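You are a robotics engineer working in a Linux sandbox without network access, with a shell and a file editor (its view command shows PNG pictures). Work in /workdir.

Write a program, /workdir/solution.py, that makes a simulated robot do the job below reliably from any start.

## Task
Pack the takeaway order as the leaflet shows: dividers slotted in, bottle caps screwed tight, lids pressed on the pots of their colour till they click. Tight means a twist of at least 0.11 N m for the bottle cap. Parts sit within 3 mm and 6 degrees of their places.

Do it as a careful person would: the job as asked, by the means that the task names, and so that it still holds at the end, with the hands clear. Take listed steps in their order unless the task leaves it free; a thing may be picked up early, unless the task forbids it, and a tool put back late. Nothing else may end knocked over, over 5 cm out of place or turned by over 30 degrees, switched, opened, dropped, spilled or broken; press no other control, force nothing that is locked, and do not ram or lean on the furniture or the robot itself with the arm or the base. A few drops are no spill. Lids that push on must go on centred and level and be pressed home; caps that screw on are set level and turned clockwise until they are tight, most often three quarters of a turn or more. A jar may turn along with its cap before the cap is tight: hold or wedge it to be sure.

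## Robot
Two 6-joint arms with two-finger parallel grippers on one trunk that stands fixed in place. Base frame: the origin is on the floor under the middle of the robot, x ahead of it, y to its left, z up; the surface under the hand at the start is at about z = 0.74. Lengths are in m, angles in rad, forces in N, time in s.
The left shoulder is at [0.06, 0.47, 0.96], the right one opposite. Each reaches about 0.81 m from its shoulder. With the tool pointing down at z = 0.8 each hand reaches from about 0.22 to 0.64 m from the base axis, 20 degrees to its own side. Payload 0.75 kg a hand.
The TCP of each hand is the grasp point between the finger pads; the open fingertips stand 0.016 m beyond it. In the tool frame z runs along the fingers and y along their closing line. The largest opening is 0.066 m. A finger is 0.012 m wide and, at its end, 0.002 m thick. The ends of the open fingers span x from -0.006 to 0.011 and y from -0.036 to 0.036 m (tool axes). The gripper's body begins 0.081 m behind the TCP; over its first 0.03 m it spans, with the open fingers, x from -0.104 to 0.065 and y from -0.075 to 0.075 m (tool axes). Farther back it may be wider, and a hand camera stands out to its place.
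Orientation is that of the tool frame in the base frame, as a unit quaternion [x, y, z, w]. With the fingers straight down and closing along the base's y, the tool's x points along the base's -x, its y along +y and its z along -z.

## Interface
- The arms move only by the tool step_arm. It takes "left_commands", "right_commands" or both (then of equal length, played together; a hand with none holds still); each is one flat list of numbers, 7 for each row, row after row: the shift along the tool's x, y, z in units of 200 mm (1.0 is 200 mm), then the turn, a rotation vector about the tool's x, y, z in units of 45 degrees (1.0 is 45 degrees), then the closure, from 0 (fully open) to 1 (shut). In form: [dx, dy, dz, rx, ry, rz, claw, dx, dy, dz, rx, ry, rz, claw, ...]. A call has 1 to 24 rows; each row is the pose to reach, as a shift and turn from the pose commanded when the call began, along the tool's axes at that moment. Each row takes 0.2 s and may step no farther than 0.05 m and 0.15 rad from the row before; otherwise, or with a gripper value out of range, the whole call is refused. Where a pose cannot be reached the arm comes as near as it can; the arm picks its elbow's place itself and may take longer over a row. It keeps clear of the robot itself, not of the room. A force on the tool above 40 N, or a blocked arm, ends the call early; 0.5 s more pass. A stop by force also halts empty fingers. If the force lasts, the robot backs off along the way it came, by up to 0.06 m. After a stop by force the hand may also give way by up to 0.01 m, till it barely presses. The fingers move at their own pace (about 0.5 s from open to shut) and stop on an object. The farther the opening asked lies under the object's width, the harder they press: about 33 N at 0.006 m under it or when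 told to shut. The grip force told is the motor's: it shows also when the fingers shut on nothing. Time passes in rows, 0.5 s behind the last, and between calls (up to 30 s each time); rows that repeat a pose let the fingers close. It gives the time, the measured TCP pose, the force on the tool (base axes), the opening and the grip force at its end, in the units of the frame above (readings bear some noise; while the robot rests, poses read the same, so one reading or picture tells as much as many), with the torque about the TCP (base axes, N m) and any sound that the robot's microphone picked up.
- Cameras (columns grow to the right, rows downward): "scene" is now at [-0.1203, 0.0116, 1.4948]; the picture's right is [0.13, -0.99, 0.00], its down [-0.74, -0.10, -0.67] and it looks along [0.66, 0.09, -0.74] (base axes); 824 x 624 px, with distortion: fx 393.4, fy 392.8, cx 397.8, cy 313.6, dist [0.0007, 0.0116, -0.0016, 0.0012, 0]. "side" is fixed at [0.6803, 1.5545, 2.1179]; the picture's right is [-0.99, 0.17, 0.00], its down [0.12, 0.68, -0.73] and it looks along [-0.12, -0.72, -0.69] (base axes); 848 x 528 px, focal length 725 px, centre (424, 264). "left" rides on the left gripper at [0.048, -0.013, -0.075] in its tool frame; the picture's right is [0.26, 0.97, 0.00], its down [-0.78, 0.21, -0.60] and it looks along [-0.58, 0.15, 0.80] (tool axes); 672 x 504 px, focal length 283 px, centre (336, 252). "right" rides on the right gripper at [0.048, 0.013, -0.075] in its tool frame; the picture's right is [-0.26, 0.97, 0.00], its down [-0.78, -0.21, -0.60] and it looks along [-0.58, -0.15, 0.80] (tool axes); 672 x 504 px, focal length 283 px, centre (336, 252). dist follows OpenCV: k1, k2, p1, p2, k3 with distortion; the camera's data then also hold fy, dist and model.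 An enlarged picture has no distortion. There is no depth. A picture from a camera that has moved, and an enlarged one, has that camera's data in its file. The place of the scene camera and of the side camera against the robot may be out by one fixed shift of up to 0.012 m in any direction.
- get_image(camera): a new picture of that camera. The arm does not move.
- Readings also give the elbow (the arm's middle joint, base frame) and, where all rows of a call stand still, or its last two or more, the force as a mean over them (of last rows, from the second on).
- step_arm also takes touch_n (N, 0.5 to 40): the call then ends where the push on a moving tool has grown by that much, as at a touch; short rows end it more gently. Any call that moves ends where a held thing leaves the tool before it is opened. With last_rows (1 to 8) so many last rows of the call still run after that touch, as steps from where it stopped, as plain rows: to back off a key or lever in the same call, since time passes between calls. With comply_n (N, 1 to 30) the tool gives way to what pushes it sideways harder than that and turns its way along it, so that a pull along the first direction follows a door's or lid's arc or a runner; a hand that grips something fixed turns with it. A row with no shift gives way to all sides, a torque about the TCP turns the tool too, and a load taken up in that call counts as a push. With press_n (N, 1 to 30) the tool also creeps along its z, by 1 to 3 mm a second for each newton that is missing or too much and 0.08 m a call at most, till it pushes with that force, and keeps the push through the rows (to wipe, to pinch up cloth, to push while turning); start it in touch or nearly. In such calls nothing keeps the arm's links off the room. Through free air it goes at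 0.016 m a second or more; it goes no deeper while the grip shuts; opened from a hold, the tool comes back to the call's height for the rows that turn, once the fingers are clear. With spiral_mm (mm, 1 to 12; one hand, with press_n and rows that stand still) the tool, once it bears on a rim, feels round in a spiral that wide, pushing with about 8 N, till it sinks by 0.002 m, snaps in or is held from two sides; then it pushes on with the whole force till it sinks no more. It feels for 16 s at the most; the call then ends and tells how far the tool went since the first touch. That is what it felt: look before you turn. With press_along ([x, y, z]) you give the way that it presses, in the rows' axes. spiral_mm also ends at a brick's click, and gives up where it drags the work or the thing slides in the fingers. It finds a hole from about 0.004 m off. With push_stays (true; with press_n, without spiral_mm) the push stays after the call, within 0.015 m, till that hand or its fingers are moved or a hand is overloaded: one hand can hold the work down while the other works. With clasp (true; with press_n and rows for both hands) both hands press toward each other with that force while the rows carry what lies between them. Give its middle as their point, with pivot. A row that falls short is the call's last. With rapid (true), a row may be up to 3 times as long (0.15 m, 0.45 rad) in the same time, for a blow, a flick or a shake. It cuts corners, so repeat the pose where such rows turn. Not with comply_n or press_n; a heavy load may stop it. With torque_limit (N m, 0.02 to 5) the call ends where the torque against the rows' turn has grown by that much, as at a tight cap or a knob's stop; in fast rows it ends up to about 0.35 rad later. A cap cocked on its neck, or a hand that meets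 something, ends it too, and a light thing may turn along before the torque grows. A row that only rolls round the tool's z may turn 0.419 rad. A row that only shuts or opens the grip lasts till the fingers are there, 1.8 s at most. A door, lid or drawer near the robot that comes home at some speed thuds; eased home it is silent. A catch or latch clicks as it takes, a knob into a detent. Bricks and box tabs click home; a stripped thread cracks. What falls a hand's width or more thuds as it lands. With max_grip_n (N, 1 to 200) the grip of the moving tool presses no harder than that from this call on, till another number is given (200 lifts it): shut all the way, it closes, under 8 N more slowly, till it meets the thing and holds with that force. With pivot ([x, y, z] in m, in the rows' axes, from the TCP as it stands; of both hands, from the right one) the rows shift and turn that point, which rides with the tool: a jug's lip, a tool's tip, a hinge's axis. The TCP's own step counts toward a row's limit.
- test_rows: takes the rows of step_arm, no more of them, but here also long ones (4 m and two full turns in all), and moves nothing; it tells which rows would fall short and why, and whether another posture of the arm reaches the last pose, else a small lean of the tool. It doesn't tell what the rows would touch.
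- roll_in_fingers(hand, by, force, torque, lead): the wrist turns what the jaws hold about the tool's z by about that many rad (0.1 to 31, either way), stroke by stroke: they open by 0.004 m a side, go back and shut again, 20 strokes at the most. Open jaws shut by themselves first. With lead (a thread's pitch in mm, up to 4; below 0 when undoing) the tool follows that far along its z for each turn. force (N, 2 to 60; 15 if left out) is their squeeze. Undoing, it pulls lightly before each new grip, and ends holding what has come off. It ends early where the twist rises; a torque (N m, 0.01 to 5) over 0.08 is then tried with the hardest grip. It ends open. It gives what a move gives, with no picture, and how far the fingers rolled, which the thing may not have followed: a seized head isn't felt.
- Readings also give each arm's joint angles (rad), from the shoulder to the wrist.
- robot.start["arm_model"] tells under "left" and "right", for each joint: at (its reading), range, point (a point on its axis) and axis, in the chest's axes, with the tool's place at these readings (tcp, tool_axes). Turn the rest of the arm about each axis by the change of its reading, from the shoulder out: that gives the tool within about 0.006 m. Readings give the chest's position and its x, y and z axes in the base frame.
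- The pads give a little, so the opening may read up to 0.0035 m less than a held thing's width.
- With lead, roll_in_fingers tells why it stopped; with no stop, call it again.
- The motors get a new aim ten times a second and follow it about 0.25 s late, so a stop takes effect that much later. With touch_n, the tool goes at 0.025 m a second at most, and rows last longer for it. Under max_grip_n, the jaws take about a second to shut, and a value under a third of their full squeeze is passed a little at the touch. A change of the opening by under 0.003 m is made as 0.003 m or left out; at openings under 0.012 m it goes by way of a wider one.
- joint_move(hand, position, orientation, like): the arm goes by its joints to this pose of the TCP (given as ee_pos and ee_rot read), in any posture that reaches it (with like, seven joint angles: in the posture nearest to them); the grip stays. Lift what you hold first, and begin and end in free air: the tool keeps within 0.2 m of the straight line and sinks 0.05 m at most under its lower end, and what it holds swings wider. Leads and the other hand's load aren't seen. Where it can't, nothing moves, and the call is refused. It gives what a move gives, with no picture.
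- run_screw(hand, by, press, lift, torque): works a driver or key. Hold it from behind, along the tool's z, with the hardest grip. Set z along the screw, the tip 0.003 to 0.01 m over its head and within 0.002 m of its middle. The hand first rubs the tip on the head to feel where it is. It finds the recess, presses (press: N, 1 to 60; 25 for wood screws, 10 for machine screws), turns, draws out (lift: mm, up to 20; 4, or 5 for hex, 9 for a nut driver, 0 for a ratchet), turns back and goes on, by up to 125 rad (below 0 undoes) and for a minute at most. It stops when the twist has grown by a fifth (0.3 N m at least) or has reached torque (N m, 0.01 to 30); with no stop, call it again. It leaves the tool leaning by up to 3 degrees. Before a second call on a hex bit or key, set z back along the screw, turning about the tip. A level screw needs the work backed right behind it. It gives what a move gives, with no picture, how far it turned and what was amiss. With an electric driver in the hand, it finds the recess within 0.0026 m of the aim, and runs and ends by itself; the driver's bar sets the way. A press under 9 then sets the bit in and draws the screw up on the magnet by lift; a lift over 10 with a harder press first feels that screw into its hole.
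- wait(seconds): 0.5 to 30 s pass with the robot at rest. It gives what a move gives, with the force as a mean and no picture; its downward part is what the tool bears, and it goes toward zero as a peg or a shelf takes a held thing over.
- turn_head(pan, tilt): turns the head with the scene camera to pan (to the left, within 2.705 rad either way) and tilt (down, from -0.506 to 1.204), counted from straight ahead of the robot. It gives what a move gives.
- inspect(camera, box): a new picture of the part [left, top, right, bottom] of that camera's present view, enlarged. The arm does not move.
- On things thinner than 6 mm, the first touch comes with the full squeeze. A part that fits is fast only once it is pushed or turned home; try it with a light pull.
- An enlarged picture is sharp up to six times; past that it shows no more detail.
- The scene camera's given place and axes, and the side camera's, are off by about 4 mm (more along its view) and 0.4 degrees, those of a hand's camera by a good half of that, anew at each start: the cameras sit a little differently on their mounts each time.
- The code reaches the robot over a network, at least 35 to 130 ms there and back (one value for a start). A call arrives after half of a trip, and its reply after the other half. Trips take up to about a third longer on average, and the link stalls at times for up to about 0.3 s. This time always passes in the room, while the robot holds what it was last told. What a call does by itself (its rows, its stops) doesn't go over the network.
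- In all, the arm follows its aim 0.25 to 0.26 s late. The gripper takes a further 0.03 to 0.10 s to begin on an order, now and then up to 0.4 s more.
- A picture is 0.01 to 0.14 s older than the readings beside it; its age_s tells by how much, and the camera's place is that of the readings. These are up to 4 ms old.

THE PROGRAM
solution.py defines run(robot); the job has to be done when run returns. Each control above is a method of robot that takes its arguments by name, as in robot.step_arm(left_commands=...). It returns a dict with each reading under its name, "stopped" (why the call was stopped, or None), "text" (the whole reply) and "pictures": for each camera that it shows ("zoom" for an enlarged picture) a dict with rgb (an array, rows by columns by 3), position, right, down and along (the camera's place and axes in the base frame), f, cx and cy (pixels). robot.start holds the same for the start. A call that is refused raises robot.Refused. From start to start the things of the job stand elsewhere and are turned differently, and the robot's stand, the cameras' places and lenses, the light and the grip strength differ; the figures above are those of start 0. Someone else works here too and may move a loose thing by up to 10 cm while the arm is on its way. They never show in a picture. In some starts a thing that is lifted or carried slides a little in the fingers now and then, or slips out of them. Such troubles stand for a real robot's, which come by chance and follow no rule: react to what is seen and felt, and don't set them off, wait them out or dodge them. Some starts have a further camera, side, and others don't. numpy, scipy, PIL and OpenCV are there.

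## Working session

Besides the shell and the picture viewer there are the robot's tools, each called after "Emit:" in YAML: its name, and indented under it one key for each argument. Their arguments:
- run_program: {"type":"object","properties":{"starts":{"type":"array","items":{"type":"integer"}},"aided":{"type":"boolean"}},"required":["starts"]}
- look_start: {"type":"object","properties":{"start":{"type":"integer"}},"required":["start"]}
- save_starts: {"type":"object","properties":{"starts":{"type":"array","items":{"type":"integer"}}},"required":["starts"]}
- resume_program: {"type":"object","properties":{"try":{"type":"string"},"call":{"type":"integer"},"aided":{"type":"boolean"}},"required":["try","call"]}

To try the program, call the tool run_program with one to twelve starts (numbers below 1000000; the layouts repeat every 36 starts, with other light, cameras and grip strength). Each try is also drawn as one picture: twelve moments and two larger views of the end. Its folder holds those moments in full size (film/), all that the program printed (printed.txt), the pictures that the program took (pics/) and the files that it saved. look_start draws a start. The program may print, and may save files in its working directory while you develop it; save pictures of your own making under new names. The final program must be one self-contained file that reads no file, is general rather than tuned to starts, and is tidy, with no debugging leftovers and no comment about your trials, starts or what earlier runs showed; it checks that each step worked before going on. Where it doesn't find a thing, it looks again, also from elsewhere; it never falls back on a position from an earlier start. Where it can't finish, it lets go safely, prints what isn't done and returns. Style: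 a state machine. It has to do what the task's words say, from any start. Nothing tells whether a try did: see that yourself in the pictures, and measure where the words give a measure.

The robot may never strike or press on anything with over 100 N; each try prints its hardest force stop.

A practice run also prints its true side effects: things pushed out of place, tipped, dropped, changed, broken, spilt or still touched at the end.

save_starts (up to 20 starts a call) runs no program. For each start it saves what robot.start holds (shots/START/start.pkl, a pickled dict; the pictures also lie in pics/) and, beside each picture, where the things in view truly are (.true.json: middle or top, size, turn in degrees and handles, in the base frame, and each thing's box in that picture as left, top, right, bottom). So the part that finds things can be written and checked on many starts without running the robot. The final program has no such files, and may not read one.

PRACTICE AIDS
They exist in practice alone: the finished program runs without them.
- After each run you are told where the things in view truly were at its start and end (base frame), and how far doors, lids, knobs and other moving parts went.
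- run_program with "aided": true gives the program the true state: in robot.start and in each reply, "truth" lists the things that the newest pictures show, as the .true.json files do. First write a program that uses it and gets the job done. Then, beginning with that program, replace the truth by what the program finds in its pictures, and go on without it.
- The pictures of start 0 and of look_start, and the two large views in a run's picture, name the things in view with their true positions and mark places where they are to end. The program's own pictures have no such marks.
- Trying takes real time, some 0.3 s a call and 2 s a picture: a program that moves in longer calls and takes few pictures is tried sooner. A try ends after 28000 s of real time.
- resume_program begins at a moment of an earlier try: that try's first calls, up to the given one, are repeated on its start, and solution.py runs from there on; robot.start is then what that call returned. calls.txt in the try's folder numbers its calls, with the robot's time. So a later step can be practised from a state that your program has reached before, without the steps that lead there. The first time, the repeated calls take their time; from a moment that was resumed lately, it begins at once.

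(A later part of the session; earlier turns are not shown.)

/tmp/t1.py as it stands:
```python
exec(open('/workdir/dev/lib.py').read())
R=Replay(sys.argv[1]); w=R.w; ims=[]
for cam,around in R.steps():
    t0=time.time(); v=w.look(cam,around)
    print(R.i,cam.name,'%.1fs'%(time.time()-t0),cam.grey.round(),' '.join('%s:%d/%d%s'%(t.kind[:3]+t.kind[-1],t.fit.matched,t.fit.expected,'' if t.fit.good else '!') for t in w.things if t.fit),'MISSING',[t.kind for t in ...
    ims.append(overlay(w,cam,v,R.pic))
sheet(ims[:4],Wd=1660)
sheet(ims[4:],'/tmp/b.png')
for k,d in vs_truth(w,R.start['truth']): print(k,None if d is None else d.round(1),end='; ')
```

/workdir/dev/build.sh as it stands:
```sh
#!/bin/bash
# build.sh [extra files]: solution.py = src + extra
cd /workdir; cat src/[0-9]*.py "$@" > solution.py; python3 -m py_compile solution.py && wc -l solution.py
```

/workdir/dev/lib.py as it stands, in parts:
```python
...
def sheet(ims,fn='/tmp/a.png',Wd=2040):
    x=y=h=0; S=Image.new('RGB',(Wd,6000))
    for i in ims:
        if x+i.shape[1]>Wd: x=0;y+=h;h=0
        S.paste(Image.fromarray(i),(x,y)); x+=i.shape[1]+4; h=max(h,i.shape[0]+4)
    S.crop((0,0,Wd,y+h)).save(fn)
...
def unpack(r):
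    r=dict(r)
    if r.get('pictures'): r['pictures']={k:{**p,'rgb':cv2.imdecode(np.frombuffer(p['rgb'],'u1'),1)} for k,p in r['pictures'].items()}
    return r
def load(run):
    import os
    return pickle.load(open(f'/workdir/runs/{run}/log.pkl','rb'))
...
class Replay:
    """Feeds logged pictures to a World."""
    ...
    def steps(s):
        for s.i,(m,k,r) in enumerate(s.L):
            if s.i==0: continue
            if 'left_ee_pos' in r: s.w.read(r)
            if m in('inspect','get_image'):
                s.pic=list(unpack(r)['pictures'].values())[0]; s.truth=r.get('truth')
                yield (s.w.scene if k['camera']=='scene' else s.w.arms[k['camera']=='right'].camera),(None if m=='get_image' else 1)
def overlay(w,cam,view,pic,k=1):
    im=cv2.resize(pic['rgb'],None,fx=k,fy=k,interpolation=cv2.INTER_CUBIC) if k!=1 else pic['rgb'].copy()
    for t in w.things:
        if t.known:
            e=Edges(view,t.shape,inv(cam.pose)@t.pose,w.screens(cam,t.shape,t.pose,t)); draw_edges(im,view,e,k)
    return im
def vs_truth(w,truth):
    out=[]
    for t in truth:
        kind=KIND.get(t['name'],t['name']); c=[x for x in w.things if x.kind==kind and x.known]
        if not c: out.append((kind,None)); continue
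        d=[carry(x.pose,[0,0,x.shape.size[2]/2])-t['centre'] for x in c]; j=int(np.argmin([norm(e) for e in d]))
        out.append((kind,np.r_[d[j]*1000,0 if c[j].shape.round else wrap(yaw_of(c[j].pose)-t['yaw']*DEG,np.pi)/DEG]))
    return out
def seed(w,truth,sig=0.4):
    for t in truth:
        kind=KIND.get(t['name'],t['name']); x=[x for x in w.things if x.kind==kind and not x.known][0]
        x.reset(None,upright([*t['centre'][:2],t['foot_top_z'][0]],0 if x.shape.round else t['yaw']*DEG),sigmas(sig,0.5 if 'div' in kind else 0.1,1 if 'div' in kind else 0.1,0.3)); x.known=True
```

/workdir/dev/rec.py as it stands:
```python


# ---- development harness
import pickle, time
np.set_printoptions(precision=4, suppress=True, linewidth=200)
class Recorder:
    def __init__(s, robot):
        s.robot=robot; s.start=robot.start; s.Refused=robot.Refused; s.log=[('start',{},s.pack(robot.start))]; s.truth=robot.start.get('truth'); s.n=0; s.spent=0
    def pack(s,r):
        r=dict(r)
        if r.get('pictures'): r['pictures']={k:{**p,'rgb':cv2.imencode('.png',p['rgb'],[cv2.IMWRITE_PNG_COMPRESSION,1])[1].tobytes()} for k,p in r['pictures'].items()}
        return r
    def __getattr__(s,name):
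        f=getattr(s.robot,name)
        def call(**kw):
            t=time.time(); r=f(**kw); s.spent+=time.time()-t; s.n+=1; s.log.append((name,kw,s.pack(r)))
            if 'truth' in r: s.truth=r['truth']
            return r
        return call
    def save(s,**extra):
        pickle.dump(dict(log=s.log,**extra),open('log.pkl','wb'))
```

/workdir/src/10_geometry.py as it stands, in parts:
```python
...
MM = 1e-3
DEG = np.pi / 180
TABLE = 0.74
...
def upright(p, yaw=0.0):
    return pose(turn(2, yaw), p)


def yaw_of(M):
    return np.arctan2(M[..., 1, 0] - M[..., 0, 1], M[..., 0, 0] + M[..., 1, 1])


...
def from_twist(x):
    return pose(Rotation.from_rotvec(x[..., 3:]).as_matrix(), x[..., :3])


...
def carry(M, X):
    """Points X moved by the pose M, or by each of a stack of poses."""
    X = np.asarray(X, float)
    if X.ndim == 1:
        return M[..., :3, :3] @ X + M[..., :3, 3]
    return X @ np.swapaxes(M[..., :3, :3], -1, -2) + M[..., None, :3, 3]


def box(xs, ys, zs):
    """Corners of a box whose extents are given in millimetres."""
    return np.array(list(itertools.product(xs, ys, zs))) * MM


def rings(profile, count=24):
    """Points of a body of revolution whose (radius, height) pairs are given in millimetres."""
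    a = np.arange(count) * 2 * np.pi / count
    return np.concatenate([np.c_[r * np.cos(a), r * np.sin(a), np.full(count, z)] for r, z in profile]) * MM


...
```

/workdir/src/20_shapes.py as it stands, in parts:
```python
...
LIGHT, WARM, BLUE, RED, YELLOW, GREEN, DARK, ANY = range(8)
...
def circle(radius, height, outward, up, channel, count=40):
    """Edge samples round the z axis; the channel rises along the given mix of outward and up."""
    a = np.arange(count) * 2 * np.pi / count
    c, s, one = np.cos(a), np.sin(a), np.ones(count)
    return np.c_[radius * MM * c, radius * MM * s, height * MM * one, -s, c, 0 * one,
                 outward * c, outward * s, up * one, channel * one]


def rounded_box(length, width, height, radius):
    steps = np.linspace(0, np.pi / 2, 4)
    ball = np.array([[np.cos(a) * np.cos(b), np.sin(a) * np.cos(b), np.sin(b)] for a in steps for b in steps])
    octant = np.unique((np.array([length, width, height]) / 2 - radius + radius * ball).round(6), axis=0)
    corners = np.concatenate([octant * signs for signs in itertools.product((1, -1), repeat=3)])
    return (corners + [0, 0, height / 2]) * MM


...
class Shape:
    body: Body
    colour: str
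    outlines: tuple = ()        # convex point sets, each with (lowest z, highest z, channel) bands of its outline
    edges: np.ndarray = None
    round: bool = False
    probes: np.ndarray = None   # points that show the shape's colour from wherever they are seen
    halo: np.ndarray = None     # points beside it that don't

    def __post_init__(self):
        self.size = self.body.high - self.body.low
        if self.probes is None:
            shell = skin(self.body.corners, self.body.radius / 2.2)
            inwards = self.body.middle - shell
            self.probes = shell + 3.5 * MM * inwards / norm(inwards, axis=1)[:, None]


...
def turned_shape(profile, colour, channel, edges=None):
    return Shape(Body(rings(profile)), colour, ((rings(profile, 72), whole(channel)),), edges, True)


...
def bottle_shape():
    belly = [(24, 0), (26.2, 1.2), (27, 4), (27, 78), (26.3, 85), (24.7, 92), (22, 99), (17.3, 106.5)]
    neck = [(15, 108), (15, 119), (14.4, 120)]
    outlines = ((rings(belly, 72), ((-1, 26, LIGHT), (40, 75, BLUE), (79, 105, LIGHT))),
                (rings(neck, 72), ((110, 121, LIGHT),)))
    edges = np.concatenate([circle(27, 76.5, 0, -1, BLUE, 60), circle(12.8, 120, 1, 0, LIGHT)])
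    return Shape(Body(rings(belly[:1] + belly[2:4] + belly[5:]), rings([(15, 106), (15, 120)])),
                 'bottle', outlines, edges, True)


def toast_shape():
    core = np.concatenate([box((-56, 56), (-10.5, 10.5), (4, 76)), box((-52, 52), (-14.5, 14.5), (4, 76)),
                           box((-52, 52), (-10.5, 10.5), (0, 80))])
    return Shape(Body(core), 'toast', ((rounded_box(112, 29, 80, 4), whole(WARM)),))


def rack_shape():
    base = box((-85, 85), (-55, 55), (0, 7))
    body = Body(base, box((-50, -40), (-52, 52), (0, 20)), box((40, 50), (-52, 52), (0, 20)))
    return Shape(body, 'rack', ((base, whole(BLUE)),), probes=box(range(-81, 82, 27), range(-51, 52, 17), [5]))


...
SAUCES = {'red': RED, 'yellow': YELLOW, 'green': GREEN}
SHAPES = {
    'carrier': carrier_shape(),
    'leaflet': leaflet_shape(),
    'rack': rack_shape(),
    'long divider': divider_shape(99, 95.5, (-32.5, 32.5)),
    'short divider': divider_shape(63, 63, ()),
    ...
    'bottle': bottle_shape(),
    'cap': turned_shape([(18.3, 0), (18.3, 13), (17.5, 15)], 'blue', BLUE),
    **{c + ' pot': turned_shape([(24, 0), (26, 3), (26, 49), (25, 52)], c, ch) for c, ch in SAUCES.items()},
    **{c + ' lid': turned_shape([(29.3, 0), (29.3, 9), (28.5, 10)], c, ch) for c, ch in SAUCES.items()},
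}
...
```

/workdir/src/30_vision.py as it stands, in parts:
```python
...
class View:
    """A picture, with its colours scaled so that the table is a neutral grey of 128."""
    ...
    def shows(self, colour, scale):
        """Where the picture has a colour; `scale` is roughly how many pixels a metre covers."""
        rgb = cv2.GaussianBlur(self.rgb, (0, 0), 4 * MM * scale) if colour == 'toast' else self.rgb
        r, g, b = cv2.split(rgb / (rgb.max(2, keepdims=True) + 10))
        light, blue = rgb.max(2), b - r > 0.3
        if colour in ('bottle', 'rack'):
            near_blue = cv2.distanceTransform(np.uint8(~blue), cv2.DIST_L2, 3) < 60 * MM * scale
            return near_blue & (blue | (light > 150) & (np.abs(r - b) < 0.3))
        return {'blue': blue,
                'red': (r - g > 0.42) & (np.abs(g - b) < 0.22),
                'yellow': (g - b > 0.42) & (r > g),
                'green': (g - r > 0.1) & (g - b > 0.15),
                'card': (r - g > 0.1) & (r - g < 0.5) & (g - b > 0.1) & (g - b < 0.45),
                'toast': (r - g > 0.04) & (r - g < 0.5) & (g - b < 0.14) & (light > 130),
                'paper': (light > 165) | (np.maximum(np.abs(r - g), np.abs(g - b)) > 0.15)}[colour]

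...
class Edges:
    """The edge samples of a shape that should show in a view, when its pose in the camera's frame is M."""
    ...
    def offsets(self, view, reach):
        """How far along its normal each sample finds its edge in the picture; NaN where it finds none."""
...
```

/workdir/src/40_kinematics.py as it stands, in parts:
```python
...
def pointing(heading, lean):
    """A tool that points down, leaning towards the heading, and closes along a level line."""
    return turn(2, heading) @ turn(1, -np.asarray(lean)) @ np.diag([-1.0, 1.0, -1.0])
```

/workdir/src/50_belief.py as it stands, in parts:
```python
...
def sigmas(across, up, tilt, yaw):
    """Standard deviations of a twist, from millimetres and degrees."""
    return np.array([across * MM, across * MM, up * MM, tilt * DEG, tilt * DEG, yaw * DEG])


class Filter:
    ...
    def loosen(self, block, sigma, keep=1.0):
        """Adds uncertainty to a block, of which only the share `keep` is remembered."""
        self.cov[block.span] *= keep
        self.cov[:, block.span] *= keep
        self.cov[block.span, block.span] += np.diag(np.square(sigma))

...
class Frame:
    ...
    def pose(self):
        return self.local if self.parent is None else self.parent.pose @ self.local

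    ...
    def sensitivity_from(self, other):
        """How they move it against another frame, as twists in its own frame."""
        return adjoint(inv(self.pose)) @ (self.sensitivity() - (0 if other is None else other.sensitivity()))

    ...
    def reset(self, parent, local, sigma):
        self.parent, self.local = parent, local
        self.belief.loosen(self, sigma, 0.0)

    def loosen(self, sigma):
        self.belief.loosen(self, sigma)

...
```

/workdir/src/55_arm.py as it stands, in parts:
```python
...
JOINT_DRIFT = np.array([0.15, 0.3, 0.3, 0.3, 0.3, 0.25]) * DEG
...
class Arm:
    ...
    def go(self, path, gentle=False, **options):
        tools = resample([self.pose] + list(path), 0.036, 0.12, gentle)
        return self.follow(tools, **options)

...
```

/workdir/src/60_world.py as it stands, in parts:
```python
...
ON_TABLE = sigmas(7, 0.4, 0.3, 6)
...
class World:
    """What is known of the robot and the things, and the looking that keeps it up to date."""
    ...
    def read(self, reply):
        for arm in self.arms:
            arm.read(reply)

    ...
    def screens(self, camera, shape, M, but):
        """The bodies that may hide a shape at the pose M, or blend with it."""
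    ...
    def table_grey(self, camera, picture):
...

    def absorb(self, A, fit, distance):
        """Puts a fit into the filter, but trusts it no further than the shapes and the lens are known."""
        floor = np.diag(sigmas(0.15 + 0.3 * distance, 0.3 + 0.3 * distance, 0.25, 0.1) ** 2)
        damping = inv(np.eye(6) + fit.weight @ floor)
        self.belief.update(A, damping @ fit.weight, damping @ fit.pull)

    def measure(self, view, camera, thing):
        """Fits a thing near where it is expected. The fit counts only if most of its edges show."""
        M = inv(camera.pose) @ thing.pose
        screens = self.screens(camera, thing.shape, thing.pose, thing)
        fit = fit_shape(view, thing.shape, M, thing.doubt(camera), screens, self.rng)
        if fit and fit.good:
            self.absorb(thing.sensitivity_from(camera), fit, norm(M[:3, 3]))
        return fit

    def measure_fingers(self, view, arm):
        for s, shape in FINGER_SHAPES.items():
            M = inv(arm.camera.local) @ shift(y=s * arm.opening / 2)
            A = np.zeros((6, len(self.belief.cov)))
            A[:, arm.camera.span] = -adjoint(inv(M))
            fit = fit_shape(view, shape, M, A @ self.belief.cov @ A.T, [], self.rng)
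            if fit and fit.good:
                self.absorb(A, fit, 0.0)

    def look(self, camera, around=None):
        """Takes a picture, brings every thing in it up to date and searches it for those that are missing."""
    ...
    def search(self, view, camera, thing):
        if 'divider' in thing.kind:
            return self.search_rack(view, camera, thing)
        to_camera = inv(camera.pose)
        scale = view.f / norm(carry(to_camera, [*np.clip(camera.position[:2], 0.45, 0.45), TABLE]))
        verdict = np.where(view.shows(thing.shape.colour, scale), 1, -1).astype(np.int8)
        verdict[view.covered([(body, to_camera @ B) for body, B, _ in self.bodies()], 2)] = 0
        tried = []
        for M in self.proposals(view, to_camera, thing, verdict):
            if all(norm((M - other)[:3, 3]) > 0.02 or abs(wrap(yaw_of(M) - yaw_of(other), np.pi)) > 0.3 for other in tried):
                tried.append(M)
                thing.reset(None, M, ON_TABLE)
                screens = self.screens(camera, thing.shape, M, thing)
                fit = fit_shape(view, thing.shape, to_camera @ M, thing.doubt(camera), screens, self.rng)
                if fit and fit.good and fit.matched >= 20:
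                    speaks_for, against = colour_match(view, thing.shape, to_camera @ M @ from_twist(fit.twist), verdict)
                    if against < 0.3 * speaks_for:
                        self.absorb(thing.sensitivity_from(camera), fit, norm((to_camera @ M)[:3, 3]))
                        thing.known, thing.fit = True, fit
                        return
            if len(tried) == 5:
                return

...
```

View /tmp/a.png

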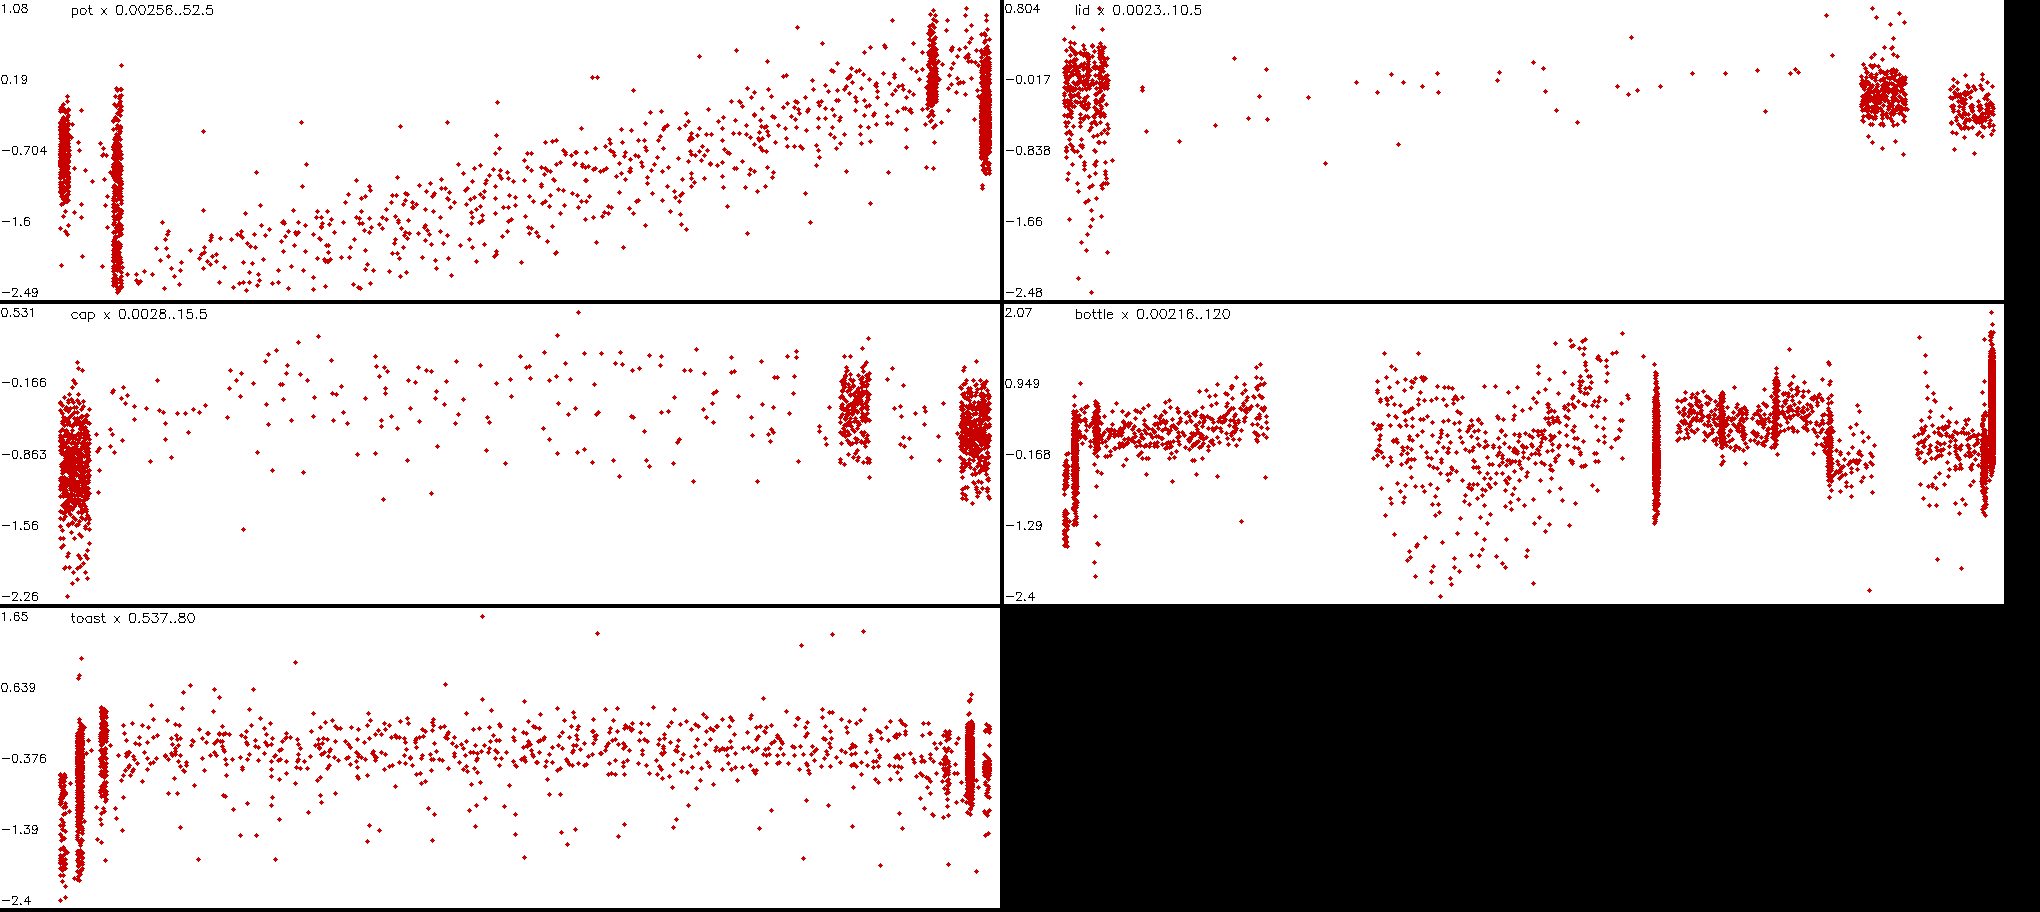

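```bash
cd /workdir && cat > /tmp/t2.py <<'E'
exec(open('/workdir/dev/lib.py').read())
import collections
P={'pot':[(23,0),(23.6,1.5),(26.1,49),(25.2,52)],'lid':[(29.1,0),(29.2,8.5),(28.2,10)],'cap':[(17.4,0),(17.9,2),(17.9,13),(17,15)]}
def setshapes():
    SHAPES['cap']=turned_shape(P['cap'],'blue',BLUE)
    for c,ch in SAUCES.items():
        SHAPES[c+' pot']=turned_shape(P['pot'],c,ch); SHAPES[c+' lid']=turned_shape(P['lid'],c,ch)
for it in range(3):
  setshapes(); D=collections.defaultdict(list)
  for run in sys.argv[1:]:
    R=Replay(run); w=R.w; seed(w,R.start['truth']); w.search=lambda *a:None
    for cam,around in R.steps():
        if cam.parent: w.belief.loosen(cam.parent.drift,JOINT_DRIFT*2)
        kn=[t.known for t in w.things]
        v=w.look(cam,around)
        for t,k in zip(w.things,kn): t.known=k
        for t in w.things:
            if t.known and t.fit and t.fit.share>.4:
                M=inv(cam.pose)@t.pose; e=Edges(v,t.shape,M,w.screens(cam,t.shape,t.pose,t))
                if len(e)<10: continue
                o=e.offsets(v,2.5); mmpx=carry(M,e.points)[:,2]/v.f*1000
                D[t.kind.split()[-1] if 'div' not in t.kind else t.kind].append(np.c_[e.points*1000,o,mmpx,e.channels,e.rates[:,:3]/1000,np.full(len(e),cam.parent is None)])
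  D={k:np.concatenate(v) for k,v in D.items()}; pickle.dump(D,open('/tmp/res.pkl','wb'))
  for k,prof in P.items():
    a=D[k]; a=a[np.isfinite(a[:,3])&(a[:,4]<1.6)]; zs=np.array([z for r,z in prof],float)
    B=np.stack([np.interp(a[:,2],zs,np.eye(len(zs))[j]) for j in range(len(zs))],1)
    rr=(a[:,6:8]*a[:,:2]).sum(1)/norm(a[:,:2],axis=1); J=np.c_[B*rr[:,None],B*a[:,8:9],np.ones(len(a))]; x=np.zeros(J.shape[1])
    for _ in range(6):
        wt=1/(1+((a[:,3]-J@x)/.5)**2); x=np.linalg.solve(J.T*wt@J+np.eye(len(x))*8,J.T*wt@a[:,3])
    n=len(zs); P[k]=[(round(r+x[j],2),round(z+x[n+j],2)) for j,(r,z) in enumerate(prof)]
    print(k,np.array(P[k]).tolist(),'bias',x[-1].round(2),'mad',np.median(np.abs(a[:,3]-J@x)).round(2))
E
python3 /tmp/t2.py 006_start0 006_start1 006_start2 006_start3 | cut -c1-200
```

```text
pot [[23.2, 0.43], [23.48, 1.26], [26.19, 49.53], [25.66, 51.49]] bias 0.16 mad 0.19
lid [[29.04, -0.25], [29.47, 8.5], [28.46, 9.8]] bias 0.17 mad 0.15
cap [[17.37, 0.19], [17.96, 2.23], [18.11, 12.94], [17.33, 14.63]] bias 0.22 mad 0.2
pot [[23.28, 0.58], [23.46, 1.22], [26.2, 49.83], [25.87, 51.34]] bias 0.16 mad 0.18
lid [[29.02, -0.45], [29.62, 8.57], [28.62, 9.77]] bias 0.27 mad 0.14
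cap [[17.29, 0.14], [17.95, 2.42], [18.17, 12.9], [17.56, 14.45]] bias 0.23 mad 0.2
pot [[23.3, 0.65], [23.46, 1.22], [26.2, 49.98], [25.98, 51.3]] bias 0.17 mad 0.18
lid [[29.01, -0.59], [29.73, 8.64], [28.73, 9.78]] bias 0.36 mad 0.14
cap [[17.25, 0.1], [17.99, 2.57], [18.2, 12.82], [17.7, 14.35]] bias 0.25 mad 0.2
```

```bash
cd /workdir && cat > /tmp/t3.py <<'E'
exec(open('/workdir/dev/lib.py').read())
D=pickle.load(open('/tmp/res.pkl','rb'))
def reg(name,a,cols):
    out=[]
    for sel in (a[:,9]==1,a[:,9]==0):
        b=a[sel&np.isfinite(a[:,3])&(a[:,4]<1.3)]
        if len(b)<10: continue
        J=np.stack([c(b) for c in cols],1); x=np.zeros(J.shape[1])
        for _ in range(6):
            wt=1/(1+((b[:,3]-J@x)/.5)**2); x=np.linalg.solve(J.T*wt@J+np.eye(len(x))*2,J.T*wt@b[:,3])
        out.append('%s n=%d found %.2f mad %.2f'%(x.round(2),len(b),len(b)/(sel&(a[:,4]<1.3)).sum(),np.median(np.abs(b[:,3]-J@x))))
    print(name,' | '.join(out))
X=lambda b:b[:,6]*np.sign(b[:,0]); Y=lambda b:b[:,7]*np.sign(b[:,1]); Z=lambda b:b[:,8]; RR=lambda b:(b[:,6:8]*b[:,:2]).sum(1)/norm(b[:,:2],axis=1); ONE=lambda b:np.ones(len(b))
a=D['carrier']
for y in (66.5,63.5): reg('carrier y%g'%y,a[np.abs(np.abs(a[:,1])-y)<.01],[Y,Z])
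for x in (138,135,99,96): reg('carrier x%g'%x,a[np.abs(np.abs(a[:,0])-x)<.01],[X,Z])
for k,h,f in (('long divider',99,95.5),('short divider',63,63)):
    a=D[k]; reg(k+' top',a[a[:,2]>37.9],[Y,Z]); reg(k+' end',a[(np.abs(np.abs(a[:,0])-h)<.01)&(a[:,2]>16)],[X,Y]); reg(k+' foot',a[(np.abs(np.abs(a[:,0])-f)<.01)&(a[:,2]<16)],[X,Y]); reg(k+' bottom',a[a[:,2]<.01],[Z,Y])
a=D['bottle']; r=norm(a[:,:2],axis=1)
reg('mouth',a[np.abs(r-12.8)<.01],[RR,Z]); reg('label',a[np.abs(a[:,2]-76.5)<.01],[RR,Z]); reg('neck',a[(a[:,2]>110)&(r>14)],[RR,Z])
for z0,z1 in ((-1,2),(2,26),(40,75),(79,90),(90,98),(98,106)): reg('belly %d'%z0,a[(a[:,2]>z0)&(a[:,2]<z1)],[RR,Z])
a=D['toast']; reg('toast top',a[a[:,2]>75],[X,Y,Z]); reg('toast side',a[(a[:,2]<75)&(a[:,2]>5)],[X,Y]); reg('toast bot',a[a[:,2]<5],[X,Y,Z])
E
python3 /tmp/t3.py
```

```text
carrier y66.5 [0.04 0.11] n=375 found 1.00 mad 0.13 | [0.12 0.06] n=847 found 0.99 mad 0.13
carrier y63.5 [-0.16 -0.14] n=234 found 1.00 mad 0.16 | [-0.1  -0.17] n=575 found 0.98 mad 0.28
carrier x138 [-0.06  0.15] n=255 found 1.00 mad 0.07 | [ 0.23 -0.14] n=443 found 0.99 mad 0.32
carrier x135 [-0.1 -0.1] n=255 found 1.00 mad 0.07 | [-0.14 -0.38] n=447 found 1.00 mad 0.24
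carrier x99 [0.09 0.27] n=191 found 1.00 mad 0.06 | [ 0.27 -0.06] n=404 found 1.00 mad 0.32
carrier x96 [-0.18  0.21] n=187 found 1.00 mad 0.08 | [-0.27 -0.24] n=378 found 0.94 mad 0.23
long divider top [ 0.11 -0.05] n=590 found 1.00 mad 0.10 | [0.16 0.03] n=726 found 0.99 mad 0.16
long divider end [ 0.19 -0.69] n=137 found 0.98 mad 0.24 | [ 0.26 -0.08] n=137 found 0.98 mad 0.29
long divider foot [ 0.11 -0.5 ] n=66 found 0.92 mad 0.17 | [0.26 0.01] n=54 found 0.77 mad 0.21
long divider bottom [-0.07  0.01] n=146 found 0.87 mad 0.10 | [-0.1   0.03] n=167 found 0.96 mad 0.16
short divider top [0.13 0.02] n=853 found 1.00 mad 0.10 | [ 0.2 -0. ] n=798 found 1.00 mad 0.11
short divider end [ 0.58 -1.18] n=292 found 1.00 mad 0.32 | [ 0.01 -0.03] n=249 found 0.99 mad 0.21
short divider foot [ 0.51 -0.93] n=168 found 1.00 mad 0.29 | [-0.08  0.03] n=120 found 1.00 mad 0.13
short divider bottom [0.11 0.07] n=155 found 0.79 mad 0.13 | [-0.25 -0.07] n=148 found 0.97 mad 0.15
mouth [-0.77 -0.34] n=809 found 1.00 mad 0.15 | [-0.61  0.34] n=642 found 0.99 mad 0.34
label [-0.34 -0.87] n=641 found 0.83 mad 0.16 | [-0.17 -0.47] n=570 found 0.77 mad 0.26
neck [-0.09  0.03] n=345 found 0.98 mad 0.14 | [-0.23  0.38] n=442 found 0.98 mad 0.31
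belly -1 [0.53 1.18] n=444 found 1.00 mad 0.11 | [0.4  0.99] n=348 found 1.00 mad 0.24
belly 2 [ 0.18 -0.14] n=336 found 1.00 mad 0.15 | [ 0.21 -0.08] n=343 found 0.99 mad 0.20
belly 40 [0.13 0.  ] n=300 found 0.83 mad 0.47 | [0.03 0.  ] n=281 found 0.78 mad 0.54
belly 79 [ 0.3  -0.17] n=156 found 0.99 mad 0.15 | [ 0.41 -0.37] n=202 found 0.98 mad 0.21
belly 90 [0.3  0.34] n=128 found 0.99 mad 0.14 | [0.44 0.49] n=168 found 0.97 mad 0.21
belly 98 [ 0.01 -0.36] n=117 found 0.94 mad 0.18 | [ 0.25 -0.41] n=90 found 0.93 mad 0.39
toast top [-0.39 -0.19 -0.41] n=621 found 1.00 mad 0.14 | [-0.19 -0.1  -0.22] n=513 found 1.00 mad 0.26
toast side [-0.11 -0.31] n=476 found 1.00 mad 0.20 | [-0.05 -0.21] n=385 found 0.93 mad 0.21
toast bot [-0.28 -0.28  0.73] n=563 found 1.00 mad 0.23 | [-0.11  0.16  1.04] n=435 found 0.98 mad 0.27
```

```bash
cd /workdir && python3 - <<'E'
p='src/20_shapes.py'; s=open(p).read()
s=s.replace("belly = [(24, 0), (26.2, 1.2), (27, 4), (27, 78), (26.3, 85), (24.7, 92), (22, 99), (17.3, 106.5)]","belly = [(24, 0.8), (26.4, 2), (27.1, 4.5), (27.1, 78), (26.5, 85), (25, 92), (22.1, 99), (17.2, 106.3)]")
s=s.replace("circle(27, 76.5, 0, -1, BLUE, 60), circle(12.8, 120, 1, 0, LIGHT)","circle(27, 76, 0, -1, BLUE, 60), circle(12.1, 120, 1, 0, LIGHT)")
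s=s.replace("rings(belly[:1] + belly[2:4] + belly[5:])","rings([(24, 0)] + belly[2:4] + belly[5:])")
s=s.replace("rounded_box(112, 29, 80, 4)","rounded_box(111.6, 28.6, 79.2, 4) + [0, 0, 0.6 * MM]")
s=s.replace("[(18.3, 0), (18.3, 13), (17.5, 15)]","[(17.4, 0), (18, 2.3), (18.1, 13), (17.4, 14.6)]")
s=s.replace("[(24, 0), (26, 3), (26, 49), (25, 52)]","[(23.3, 0.3), (26.15, 50), (25.7, 51.6)]")
s=s.replace("[(29.3, 0), (29.3, 9), (28.5, 10)]","[(29.1, 0), (29.4, 8.5), (28.4, 9.9)]")
open(p,'w').write(s)
E
cat > /tmp/t4.py <<'E'
exec(open('/workdir/dev/lib.py').read())
ims=[]
for run in ('006_start1','006_start3'):
  R=Replay(run); w=R.w
  for cam,around in R.steps():
    if R.i in(3,4,):
        v=View(R.pic,w.table_grey(cam,R.pic)); im=np.zeros_like(R.pic['rgb'])
        for c,col in (('paper',(90,90,90)),('rack',(0,200,200)),('toast',(255,0,255)),('card',(150,90,30)),('blue',(0,0,255)),('red',(255,0,0)),('yellow',(255,255,0)),('green',(0,255,0))): im[v.shows(c,v.f/.95)]=col
        ims.append(im)
sheet(ims,Wd=1660)
E
python3 /tmp/t4.py
```

```text
(no output)
```

View /tmp/a.png

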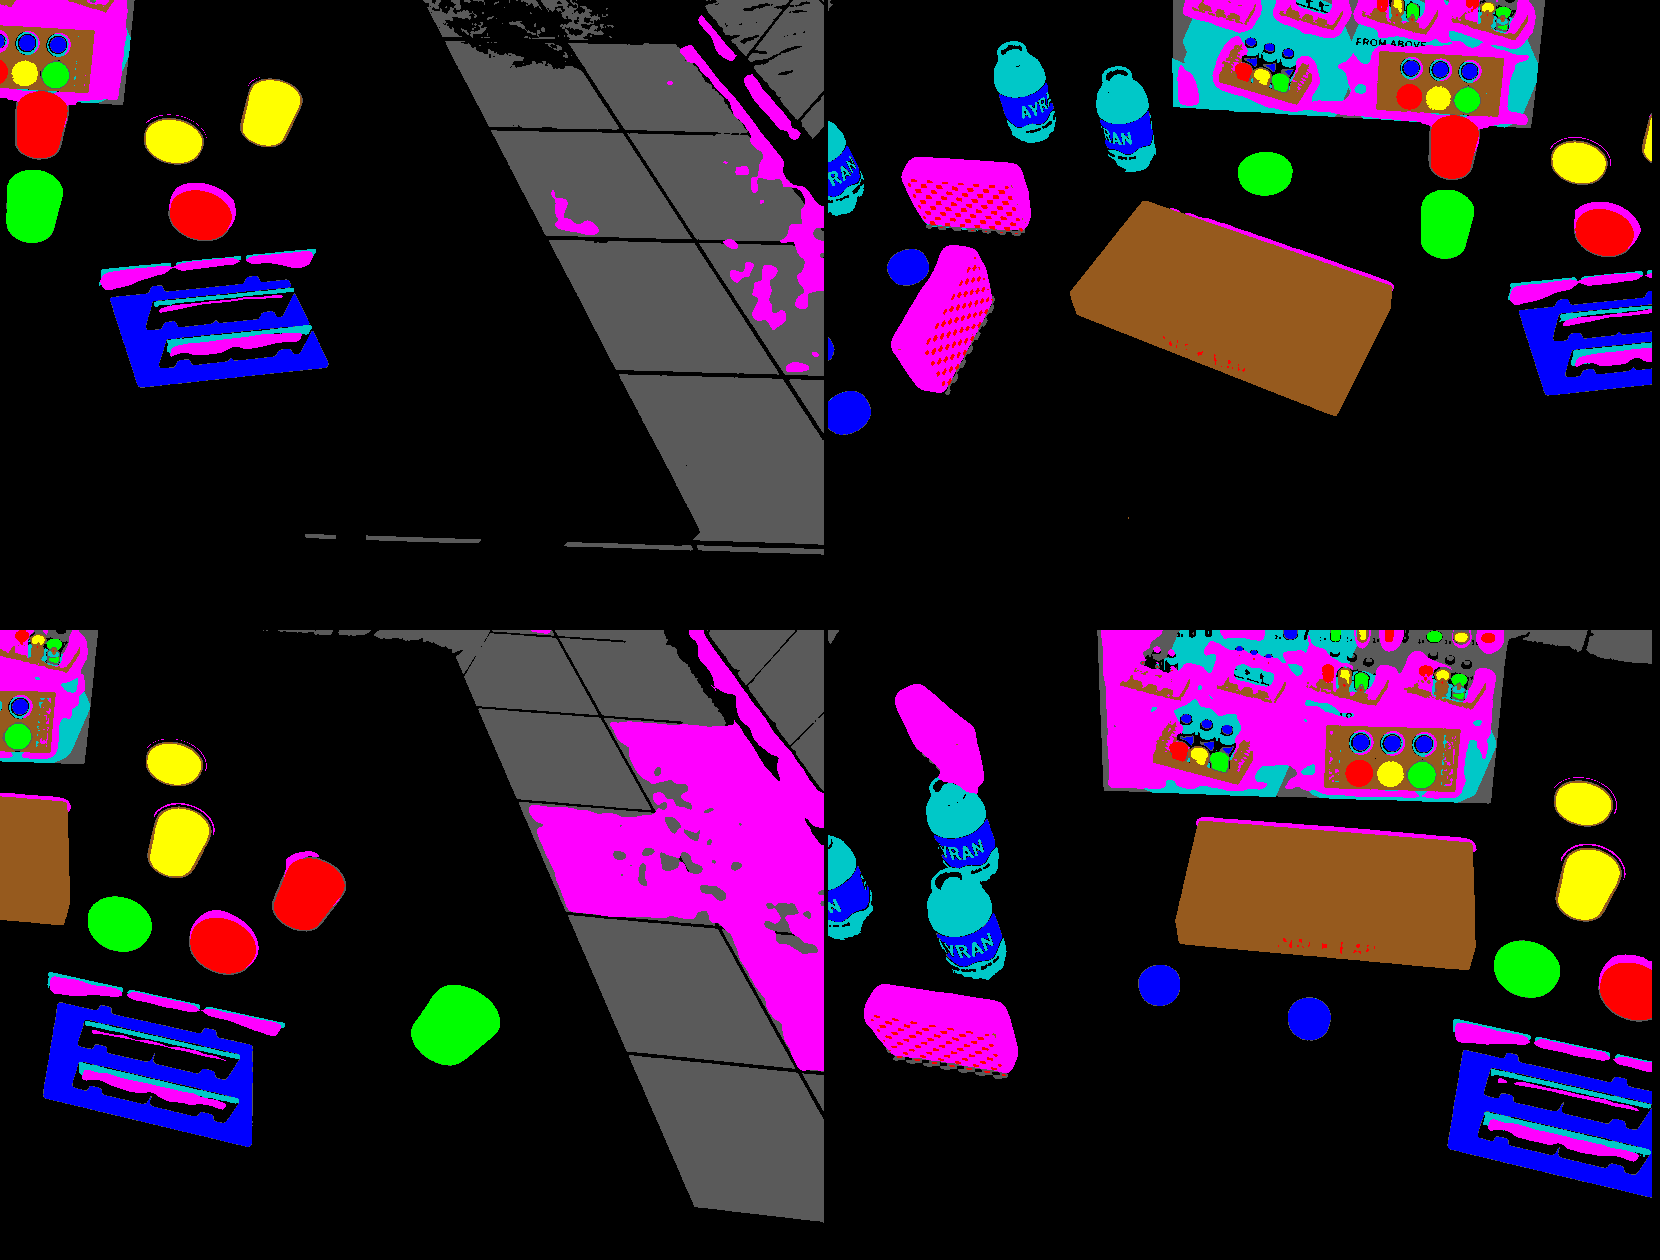

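```bash
cd /workdir && python3 - <<'E'
p='src/30_vision.py'; s=open(p).read()
s=s.replace('''        if colour in ('bottle', 'rack'):
            near_blue = cv2.distanceTransform(np.uint8(~blue), cv2.DIST_L2, 3) < 60 * MM * scale
            return near_blue & (blue | (light > 150) & (np.abs(r - b) < 0.3))
''','''        from_blue = cv2.distanceTransform(np.uint8(~blue), cv2.DIST_L2, 3) / scale
        if colour == 'rack':
            return cv2.distanceTransform(np.uint8(from_blue < 0.022), cv2.DIST_L2, 3) / scale > 0.02
''').replace("""        return {'blue': blue,
""","""        return {'blue': blue,
                'bottle': blue | (from_blue < 0.06) & (light > 140) & (np.abs(r - b) < 0.3),
""").replace("(r - g > 0.04) & (r - g < 0.5) & (g - b < 0.14)","(r - g > 0.065) & (r - g < 0.5) & (g - b < 0.14)")
open(p,'w').write(s)
p='src/60_world.py'; s=open(p).read()
s=s.replace('''        floor = np.diag(sigmas(0.15 + 0.3 * distance, 0.3 + 0.3 * distance, 0.25, 0.1) ** 2)''','''        floor = np.diag((shape.vagueness * sigmas(0.15 + 0.3 * distance, 0.3 + 0.3 * distance, 0.25, 0.1)) ** 2)''')
s=s.replace('def absorb(self, A, fit, distance):','def absorb(self, A, fit, shape, distance):').replace('fit, norm(M[:3, 3]))','fit, thing.shape, norm(M[:3, 3]))').replace('self.absorb(A, fit, 0.0)','self.absorb(A, fit, shape, 0.0)')
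s=s.replace('''                        self.absorb(thing.sensitivity_from(camera), fit, norm((to_camera @ M)[:3, 3]))
                        thing.known, thing.fit = True, fit
                        return''','''                        found = M @ from_twist(fit.twist)
                        thing.reset(None, upright([*found[:2, 3], TABLE], yaw_of(found)), ON_TABLE)
                        thing.known = True
                        thing.fit = self.measure(view, camera, thing)
                        return''')
s=s.replace('''        M = inv(camera.pose) @ thing.pose
        screens = self.screens(camera, thing.shape, thing.pose, thing)
''','''        if thing.kind == 'leaflet':
            return None
        M = inv(camera.pose) @ thing.pose
        screens = self.screens(camera, thing.shape, thing.pose, thing)
''')
open(p,'w').write(s)
p='src/20_shapes.py'; s=open(p).read()
s=s.replace('''    halo: np.ndarray = None     # points beside it that don't
''','''    halo: np.ndarray = None     # points beside it that don't
    vagueness: float = 1.0      # how much less than usual its edges are to be trusted
''').replace("range(-51, 52, 17), [5]))","range(-51, 52, 17), [5]),\n                 vagueness=3.0)")
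open(p,'w').write(s)
E
cat > dev/x_survey.py <<'E'
def watch_pose(arm,target,at):
    d=np.asarray(target)-at; return pose(pointing(np.arctan2(d[1],d[0]),np.arctan2(np.hypot(*d[:2]),-d[2])-22*DEG),at)
def run(robot):
    t0=time.time(); robot=Recorder(robot); w=World(robot); notes=[]
    for a in w.arms: a.go([watch_pose(a,[0.43,0.08,0.76],np.array([0.25,0.48*a.side,1.10]))])
    w.look(w.scene,box((200,800),(-600,820),(740,860)))
    for y0,y1 in ((-0.22,0.38),(-0.62,-0.1),(0.26,0.84)):
        w.look(w.scene,box((200,800),(y0*1000,y1*1000),(740,800)))
    for a in w.arms:
        w.look(a.camera)
        w.look(a.camera,box((280,600),(-100,260),(740,780)))
    print([t.kind for t in w.things if not t.known])
    robot.save()
E
dev/build.sh dev/rec.py dev/x_survey.py; sed -i 's/for cam,around in R.steps():/for cam,around in R.steps():\n    if R.i==3 and len(R.L)>30: p=R.pic; R.pic=unpack(R.L[6][2])["pictures"]["zoom"]; w.look(cam,1); R.pic=p/' /tmp/t1.py; python3 /tmp/t1.py 006_start1
```

```text
1119 solution.py
3 scene 0.5s [113. 110. 106.] rack:82/84 lonr:141/152 shor:105/113 shor:102/113 redt:43/43 yelt:66/66 gret:70/70 redd:54/58 yeld:49/53 MISSING ['green lid', 'toast']
4 scene 0.4s [114. 111. 107.] carr:280/280 rack:45/45 lonr:101/105 shor:68/79 shor:59/70 bote:147/155 bote:47/52 bote:147/155 redt:41/41 gret:66/66 redd:51/55 yeld:46/50 gred:46/51 toat:118/126 toat:116/118 capp:34/34 capp:39/39 MISSING []
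5 scene 0.1s [117. 113. 109.] carr:101/101 bote:150/156 bote:159/167 bote:147/156 toat:125/129 toat:117/120 capp:47/47 capp:40/40 capp:45/45 MISSING []
6 scene 0.1s [123. 119. 116.] carr:275/280 rack:51/53 lonr:149/151 shor:112/112 shor:111/112 bote:106/113 bote:109/118 bote:104/113 redt:18/18 yelt:27/27 gret:29/29 redd:24/24 yeld:24/24 gred:21/24 toat:54/55 toat:52/52 capp:22/24 capp:23/24 capp:23/24 MISSING []
7 left 0.2s [139. 139. 138.] carr:252/280 rack:31/36 lonr:128/145 shor:87/104 shor:97/108 bote:114/127 bote:78/83 bote:39/42 redt:15/18 yelt:20/24 gret:24/24 redd:24/24 yeld:24/24 gred:16/24 toat:91/92 toat:81/92 capp:36/36 MISSING []
8 left 0.1s [127. 127. 125.] carr:280/280 rack:82/102 lonr:102/134 shor:89/107 shor:85/108 bote:23/25 redt:35/35 gret:67/67 redd:39/41 gred:58/60 toat:72/77 MISSING []
13 left 1.2s [152. 151. 150.] carr:131/187 bote:60/75 bote:0/115! redt:0/35! gred:31/38 toat:0/72! toat:14/90! capp:48/48 MISSING ['bottle', 'red pot', 'toast', 'toast']
18 left 0.5s [153. 154. 152.] bote:63/119! bote:66/76 capp:41/55 MISSING ['bottle', 'red pot', 'toast', 'toast']
23 left 0.5s [140. 140. 138.] carr:149/183! rack:25/52! lonr:18/60! shor:87/102 shor:96/113 gred:54/59 MISSING ['bottle', 'red pot', 'toast', 'toast']
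25 right 1.1s [143. 141. 140.] carr:233/280 rack:72/73 lonr:143/155 shor:102/113 shor:101/113 bote:60/101 bote:36/107! redt:21/21 yelt:50/50 gret:32/32 redd:33/35 yeld:29/32 gred:0/24! capp:18/24 capp:0/24! capp:0/24! MISSING ['bottle', 'bottle', 'toast', 'toast']
26 right 0.9s [133. 132. 131.] carr:275/280 lonr:63/66 shor:55/55 shor:36/36 gret:118/119 gred:63/64 toat:105/129 toat:28/46 capp:37/37 capp:25/26 capp:6/34! MISSING ['bottle', 'bottle', 'cap']
31 right 0.8s [147. 146. 145.] rack:42/92! lonr:77/119 shor:54/93 shor:58/96 redt:33/33 gret:57/58 redd:44/49 yeld:36/40 gred:19/21 MISSING ['bottle', 'bottle', 'cap']
36 right 0.3s [129. 127. 126.] yelt:0/49! redd:52/55 yeld:62/64 MISSING ['bottle', 'bottle', 'yellow pot', 'cap']
41 right 0.6s [140. 138. 137.] carr:55/125! rack:20/23 lonr:28/42 shor:12/23! shor:17/23 redt:28/28 gret:79/79 toat:21/67! capp:0/24! capp:0/24! capp:23/24 MISSING ['bottle', 'bottle', 'yellow pot', 'toast']
carrier [12.5 -2.9  0.3 -0.4]; long divider [12.1 -4.2 -0.3 -0.4]; short divider [12.8 -4.3 -0.2 -0.3]; short divider [12.6 -4.1 -0.4 -0.4]; bottle [-60.6 300.8  -0.    0. ]; bottle [-99.6 180.8  -0.    0. ]; bottle [14.4 -0.2 -0.   0. ]; red pot [15.3 33.  -0.3  0. ]; yellow pot None; green pot [11.1 31.3 -0.3  0. ]; toast [  0.7 -76.1   0.  -15.4]; toast [156.7 -53.1   0.   78.6]; cap [13.1 -1.2  0.3  0. ]; cap [12.8 -1.6  0.4  0. ]; cap [-51.2 -59.6   0.4   0. ]; red lid [10.4 27.4 -0.1  0. ]; 
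```

```bash
cd /workdir && cat > /tmp/t1.py <<'E'
exec(open('/workdir/dev/lib.py').read())
R=Replay(sys.argv[1]); w=R.w; ims=[]
for cam,around in R.steps():
    if R.i==3 and len(R.L)>30: p=R.pic; R.pic=unpack(R.L[6][2])["pictures"]["zoom"]; w.look(cam,1); R.pic=p
    v=w.look(cam,around)
    print(R.i,cam.name,' '.join('%s:%s'%(k[:3]+k[-1],None if d is None else '%.0f,%.0f'%tuple(d[:2])) for k,d in vs_truth(w,R.start['truth'])))
    ims.append(overlay(w,cam,v,R.pic))
    if R.i>=13: break
sheet(ims[4:])
E
python3 /tmp/t1.py 006_start1
```

```text
3 scene carr:15,-1 lonr:16,-2 shor:16,-3 shor:16,-3 bote:17,-0 bote:17,0 bote:16,1 redt:18,-3 yelt:18,-4 gret:17,-2 toat:-141,-23 toat:15,-0 capp:16,1 capp:15,1 capp:16,1 redd:17,-3
4 scene carr:15,-1 lonr:16,-2 shor:17,-3 shor:16,-2 bote:17,-0 bote:17,0 bote:16,0 redt:17,-2 yelt:18,-3 gret:17,-2 toat:16,-0 toat:15,-0 capp:16,0 capp:15,0 capp:16,1 redd:17,-3
5 scene carr:15,-1 lonr:16,-2 shor:17,-3 shor:16,-2 bote:17,-0 bote:17,0 bote:17,0 redt:17,-2 yelt:17,-3 gret:17,-2 toat:16,-0 toat:15,-0 capp:16,0 capp:15,0 capp:16,1 redd:17,-3
6 scene carr:15,-1 lonr:16,-2 shor:16,-3 shor:16,-2 bote:17,-0 bote:17,0 bote:17,1 redt:17,-2 yelt:17,-3 gret:17,-2 toat:16,-0 toat:15,-0 capp:16,0 capp:15,1 capp:16,1 redd:17,-3
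7 left carr:14,1 lonr:15,-1 shor:15,-1 shor:15,-1 bote:15,1 bote:15,2 bote:14,2 redt:16,-1 yelt:16,-2 gret:15,-1 toat:15,1 toat:13,1 capp:14,1 capp:13,2 capp:14,2 redd:16,-2
8 left carr:14,0 lonr:15,-1 shor:16,-2 shor:16,-1 bote:15,1 bote:15,1 bote:14,1 redt:16,-1 yelt:17,-2 gret:15,-1 toat:14,1 toat:13,1 capp:13,1 capp:13,1 capp:13,2 redd:16,-2
13 left carr:14,-0 lonr:16,-2 shor:16,-2 shor:16,-2 bote:-1,-37 bote:14,1 bote:128,-180 redt:None yelt:17,-2 gret:16,-2 toat:None toat:None capp:-2,-42 capp:13,0 capp:13,1 redd:17,-2
```

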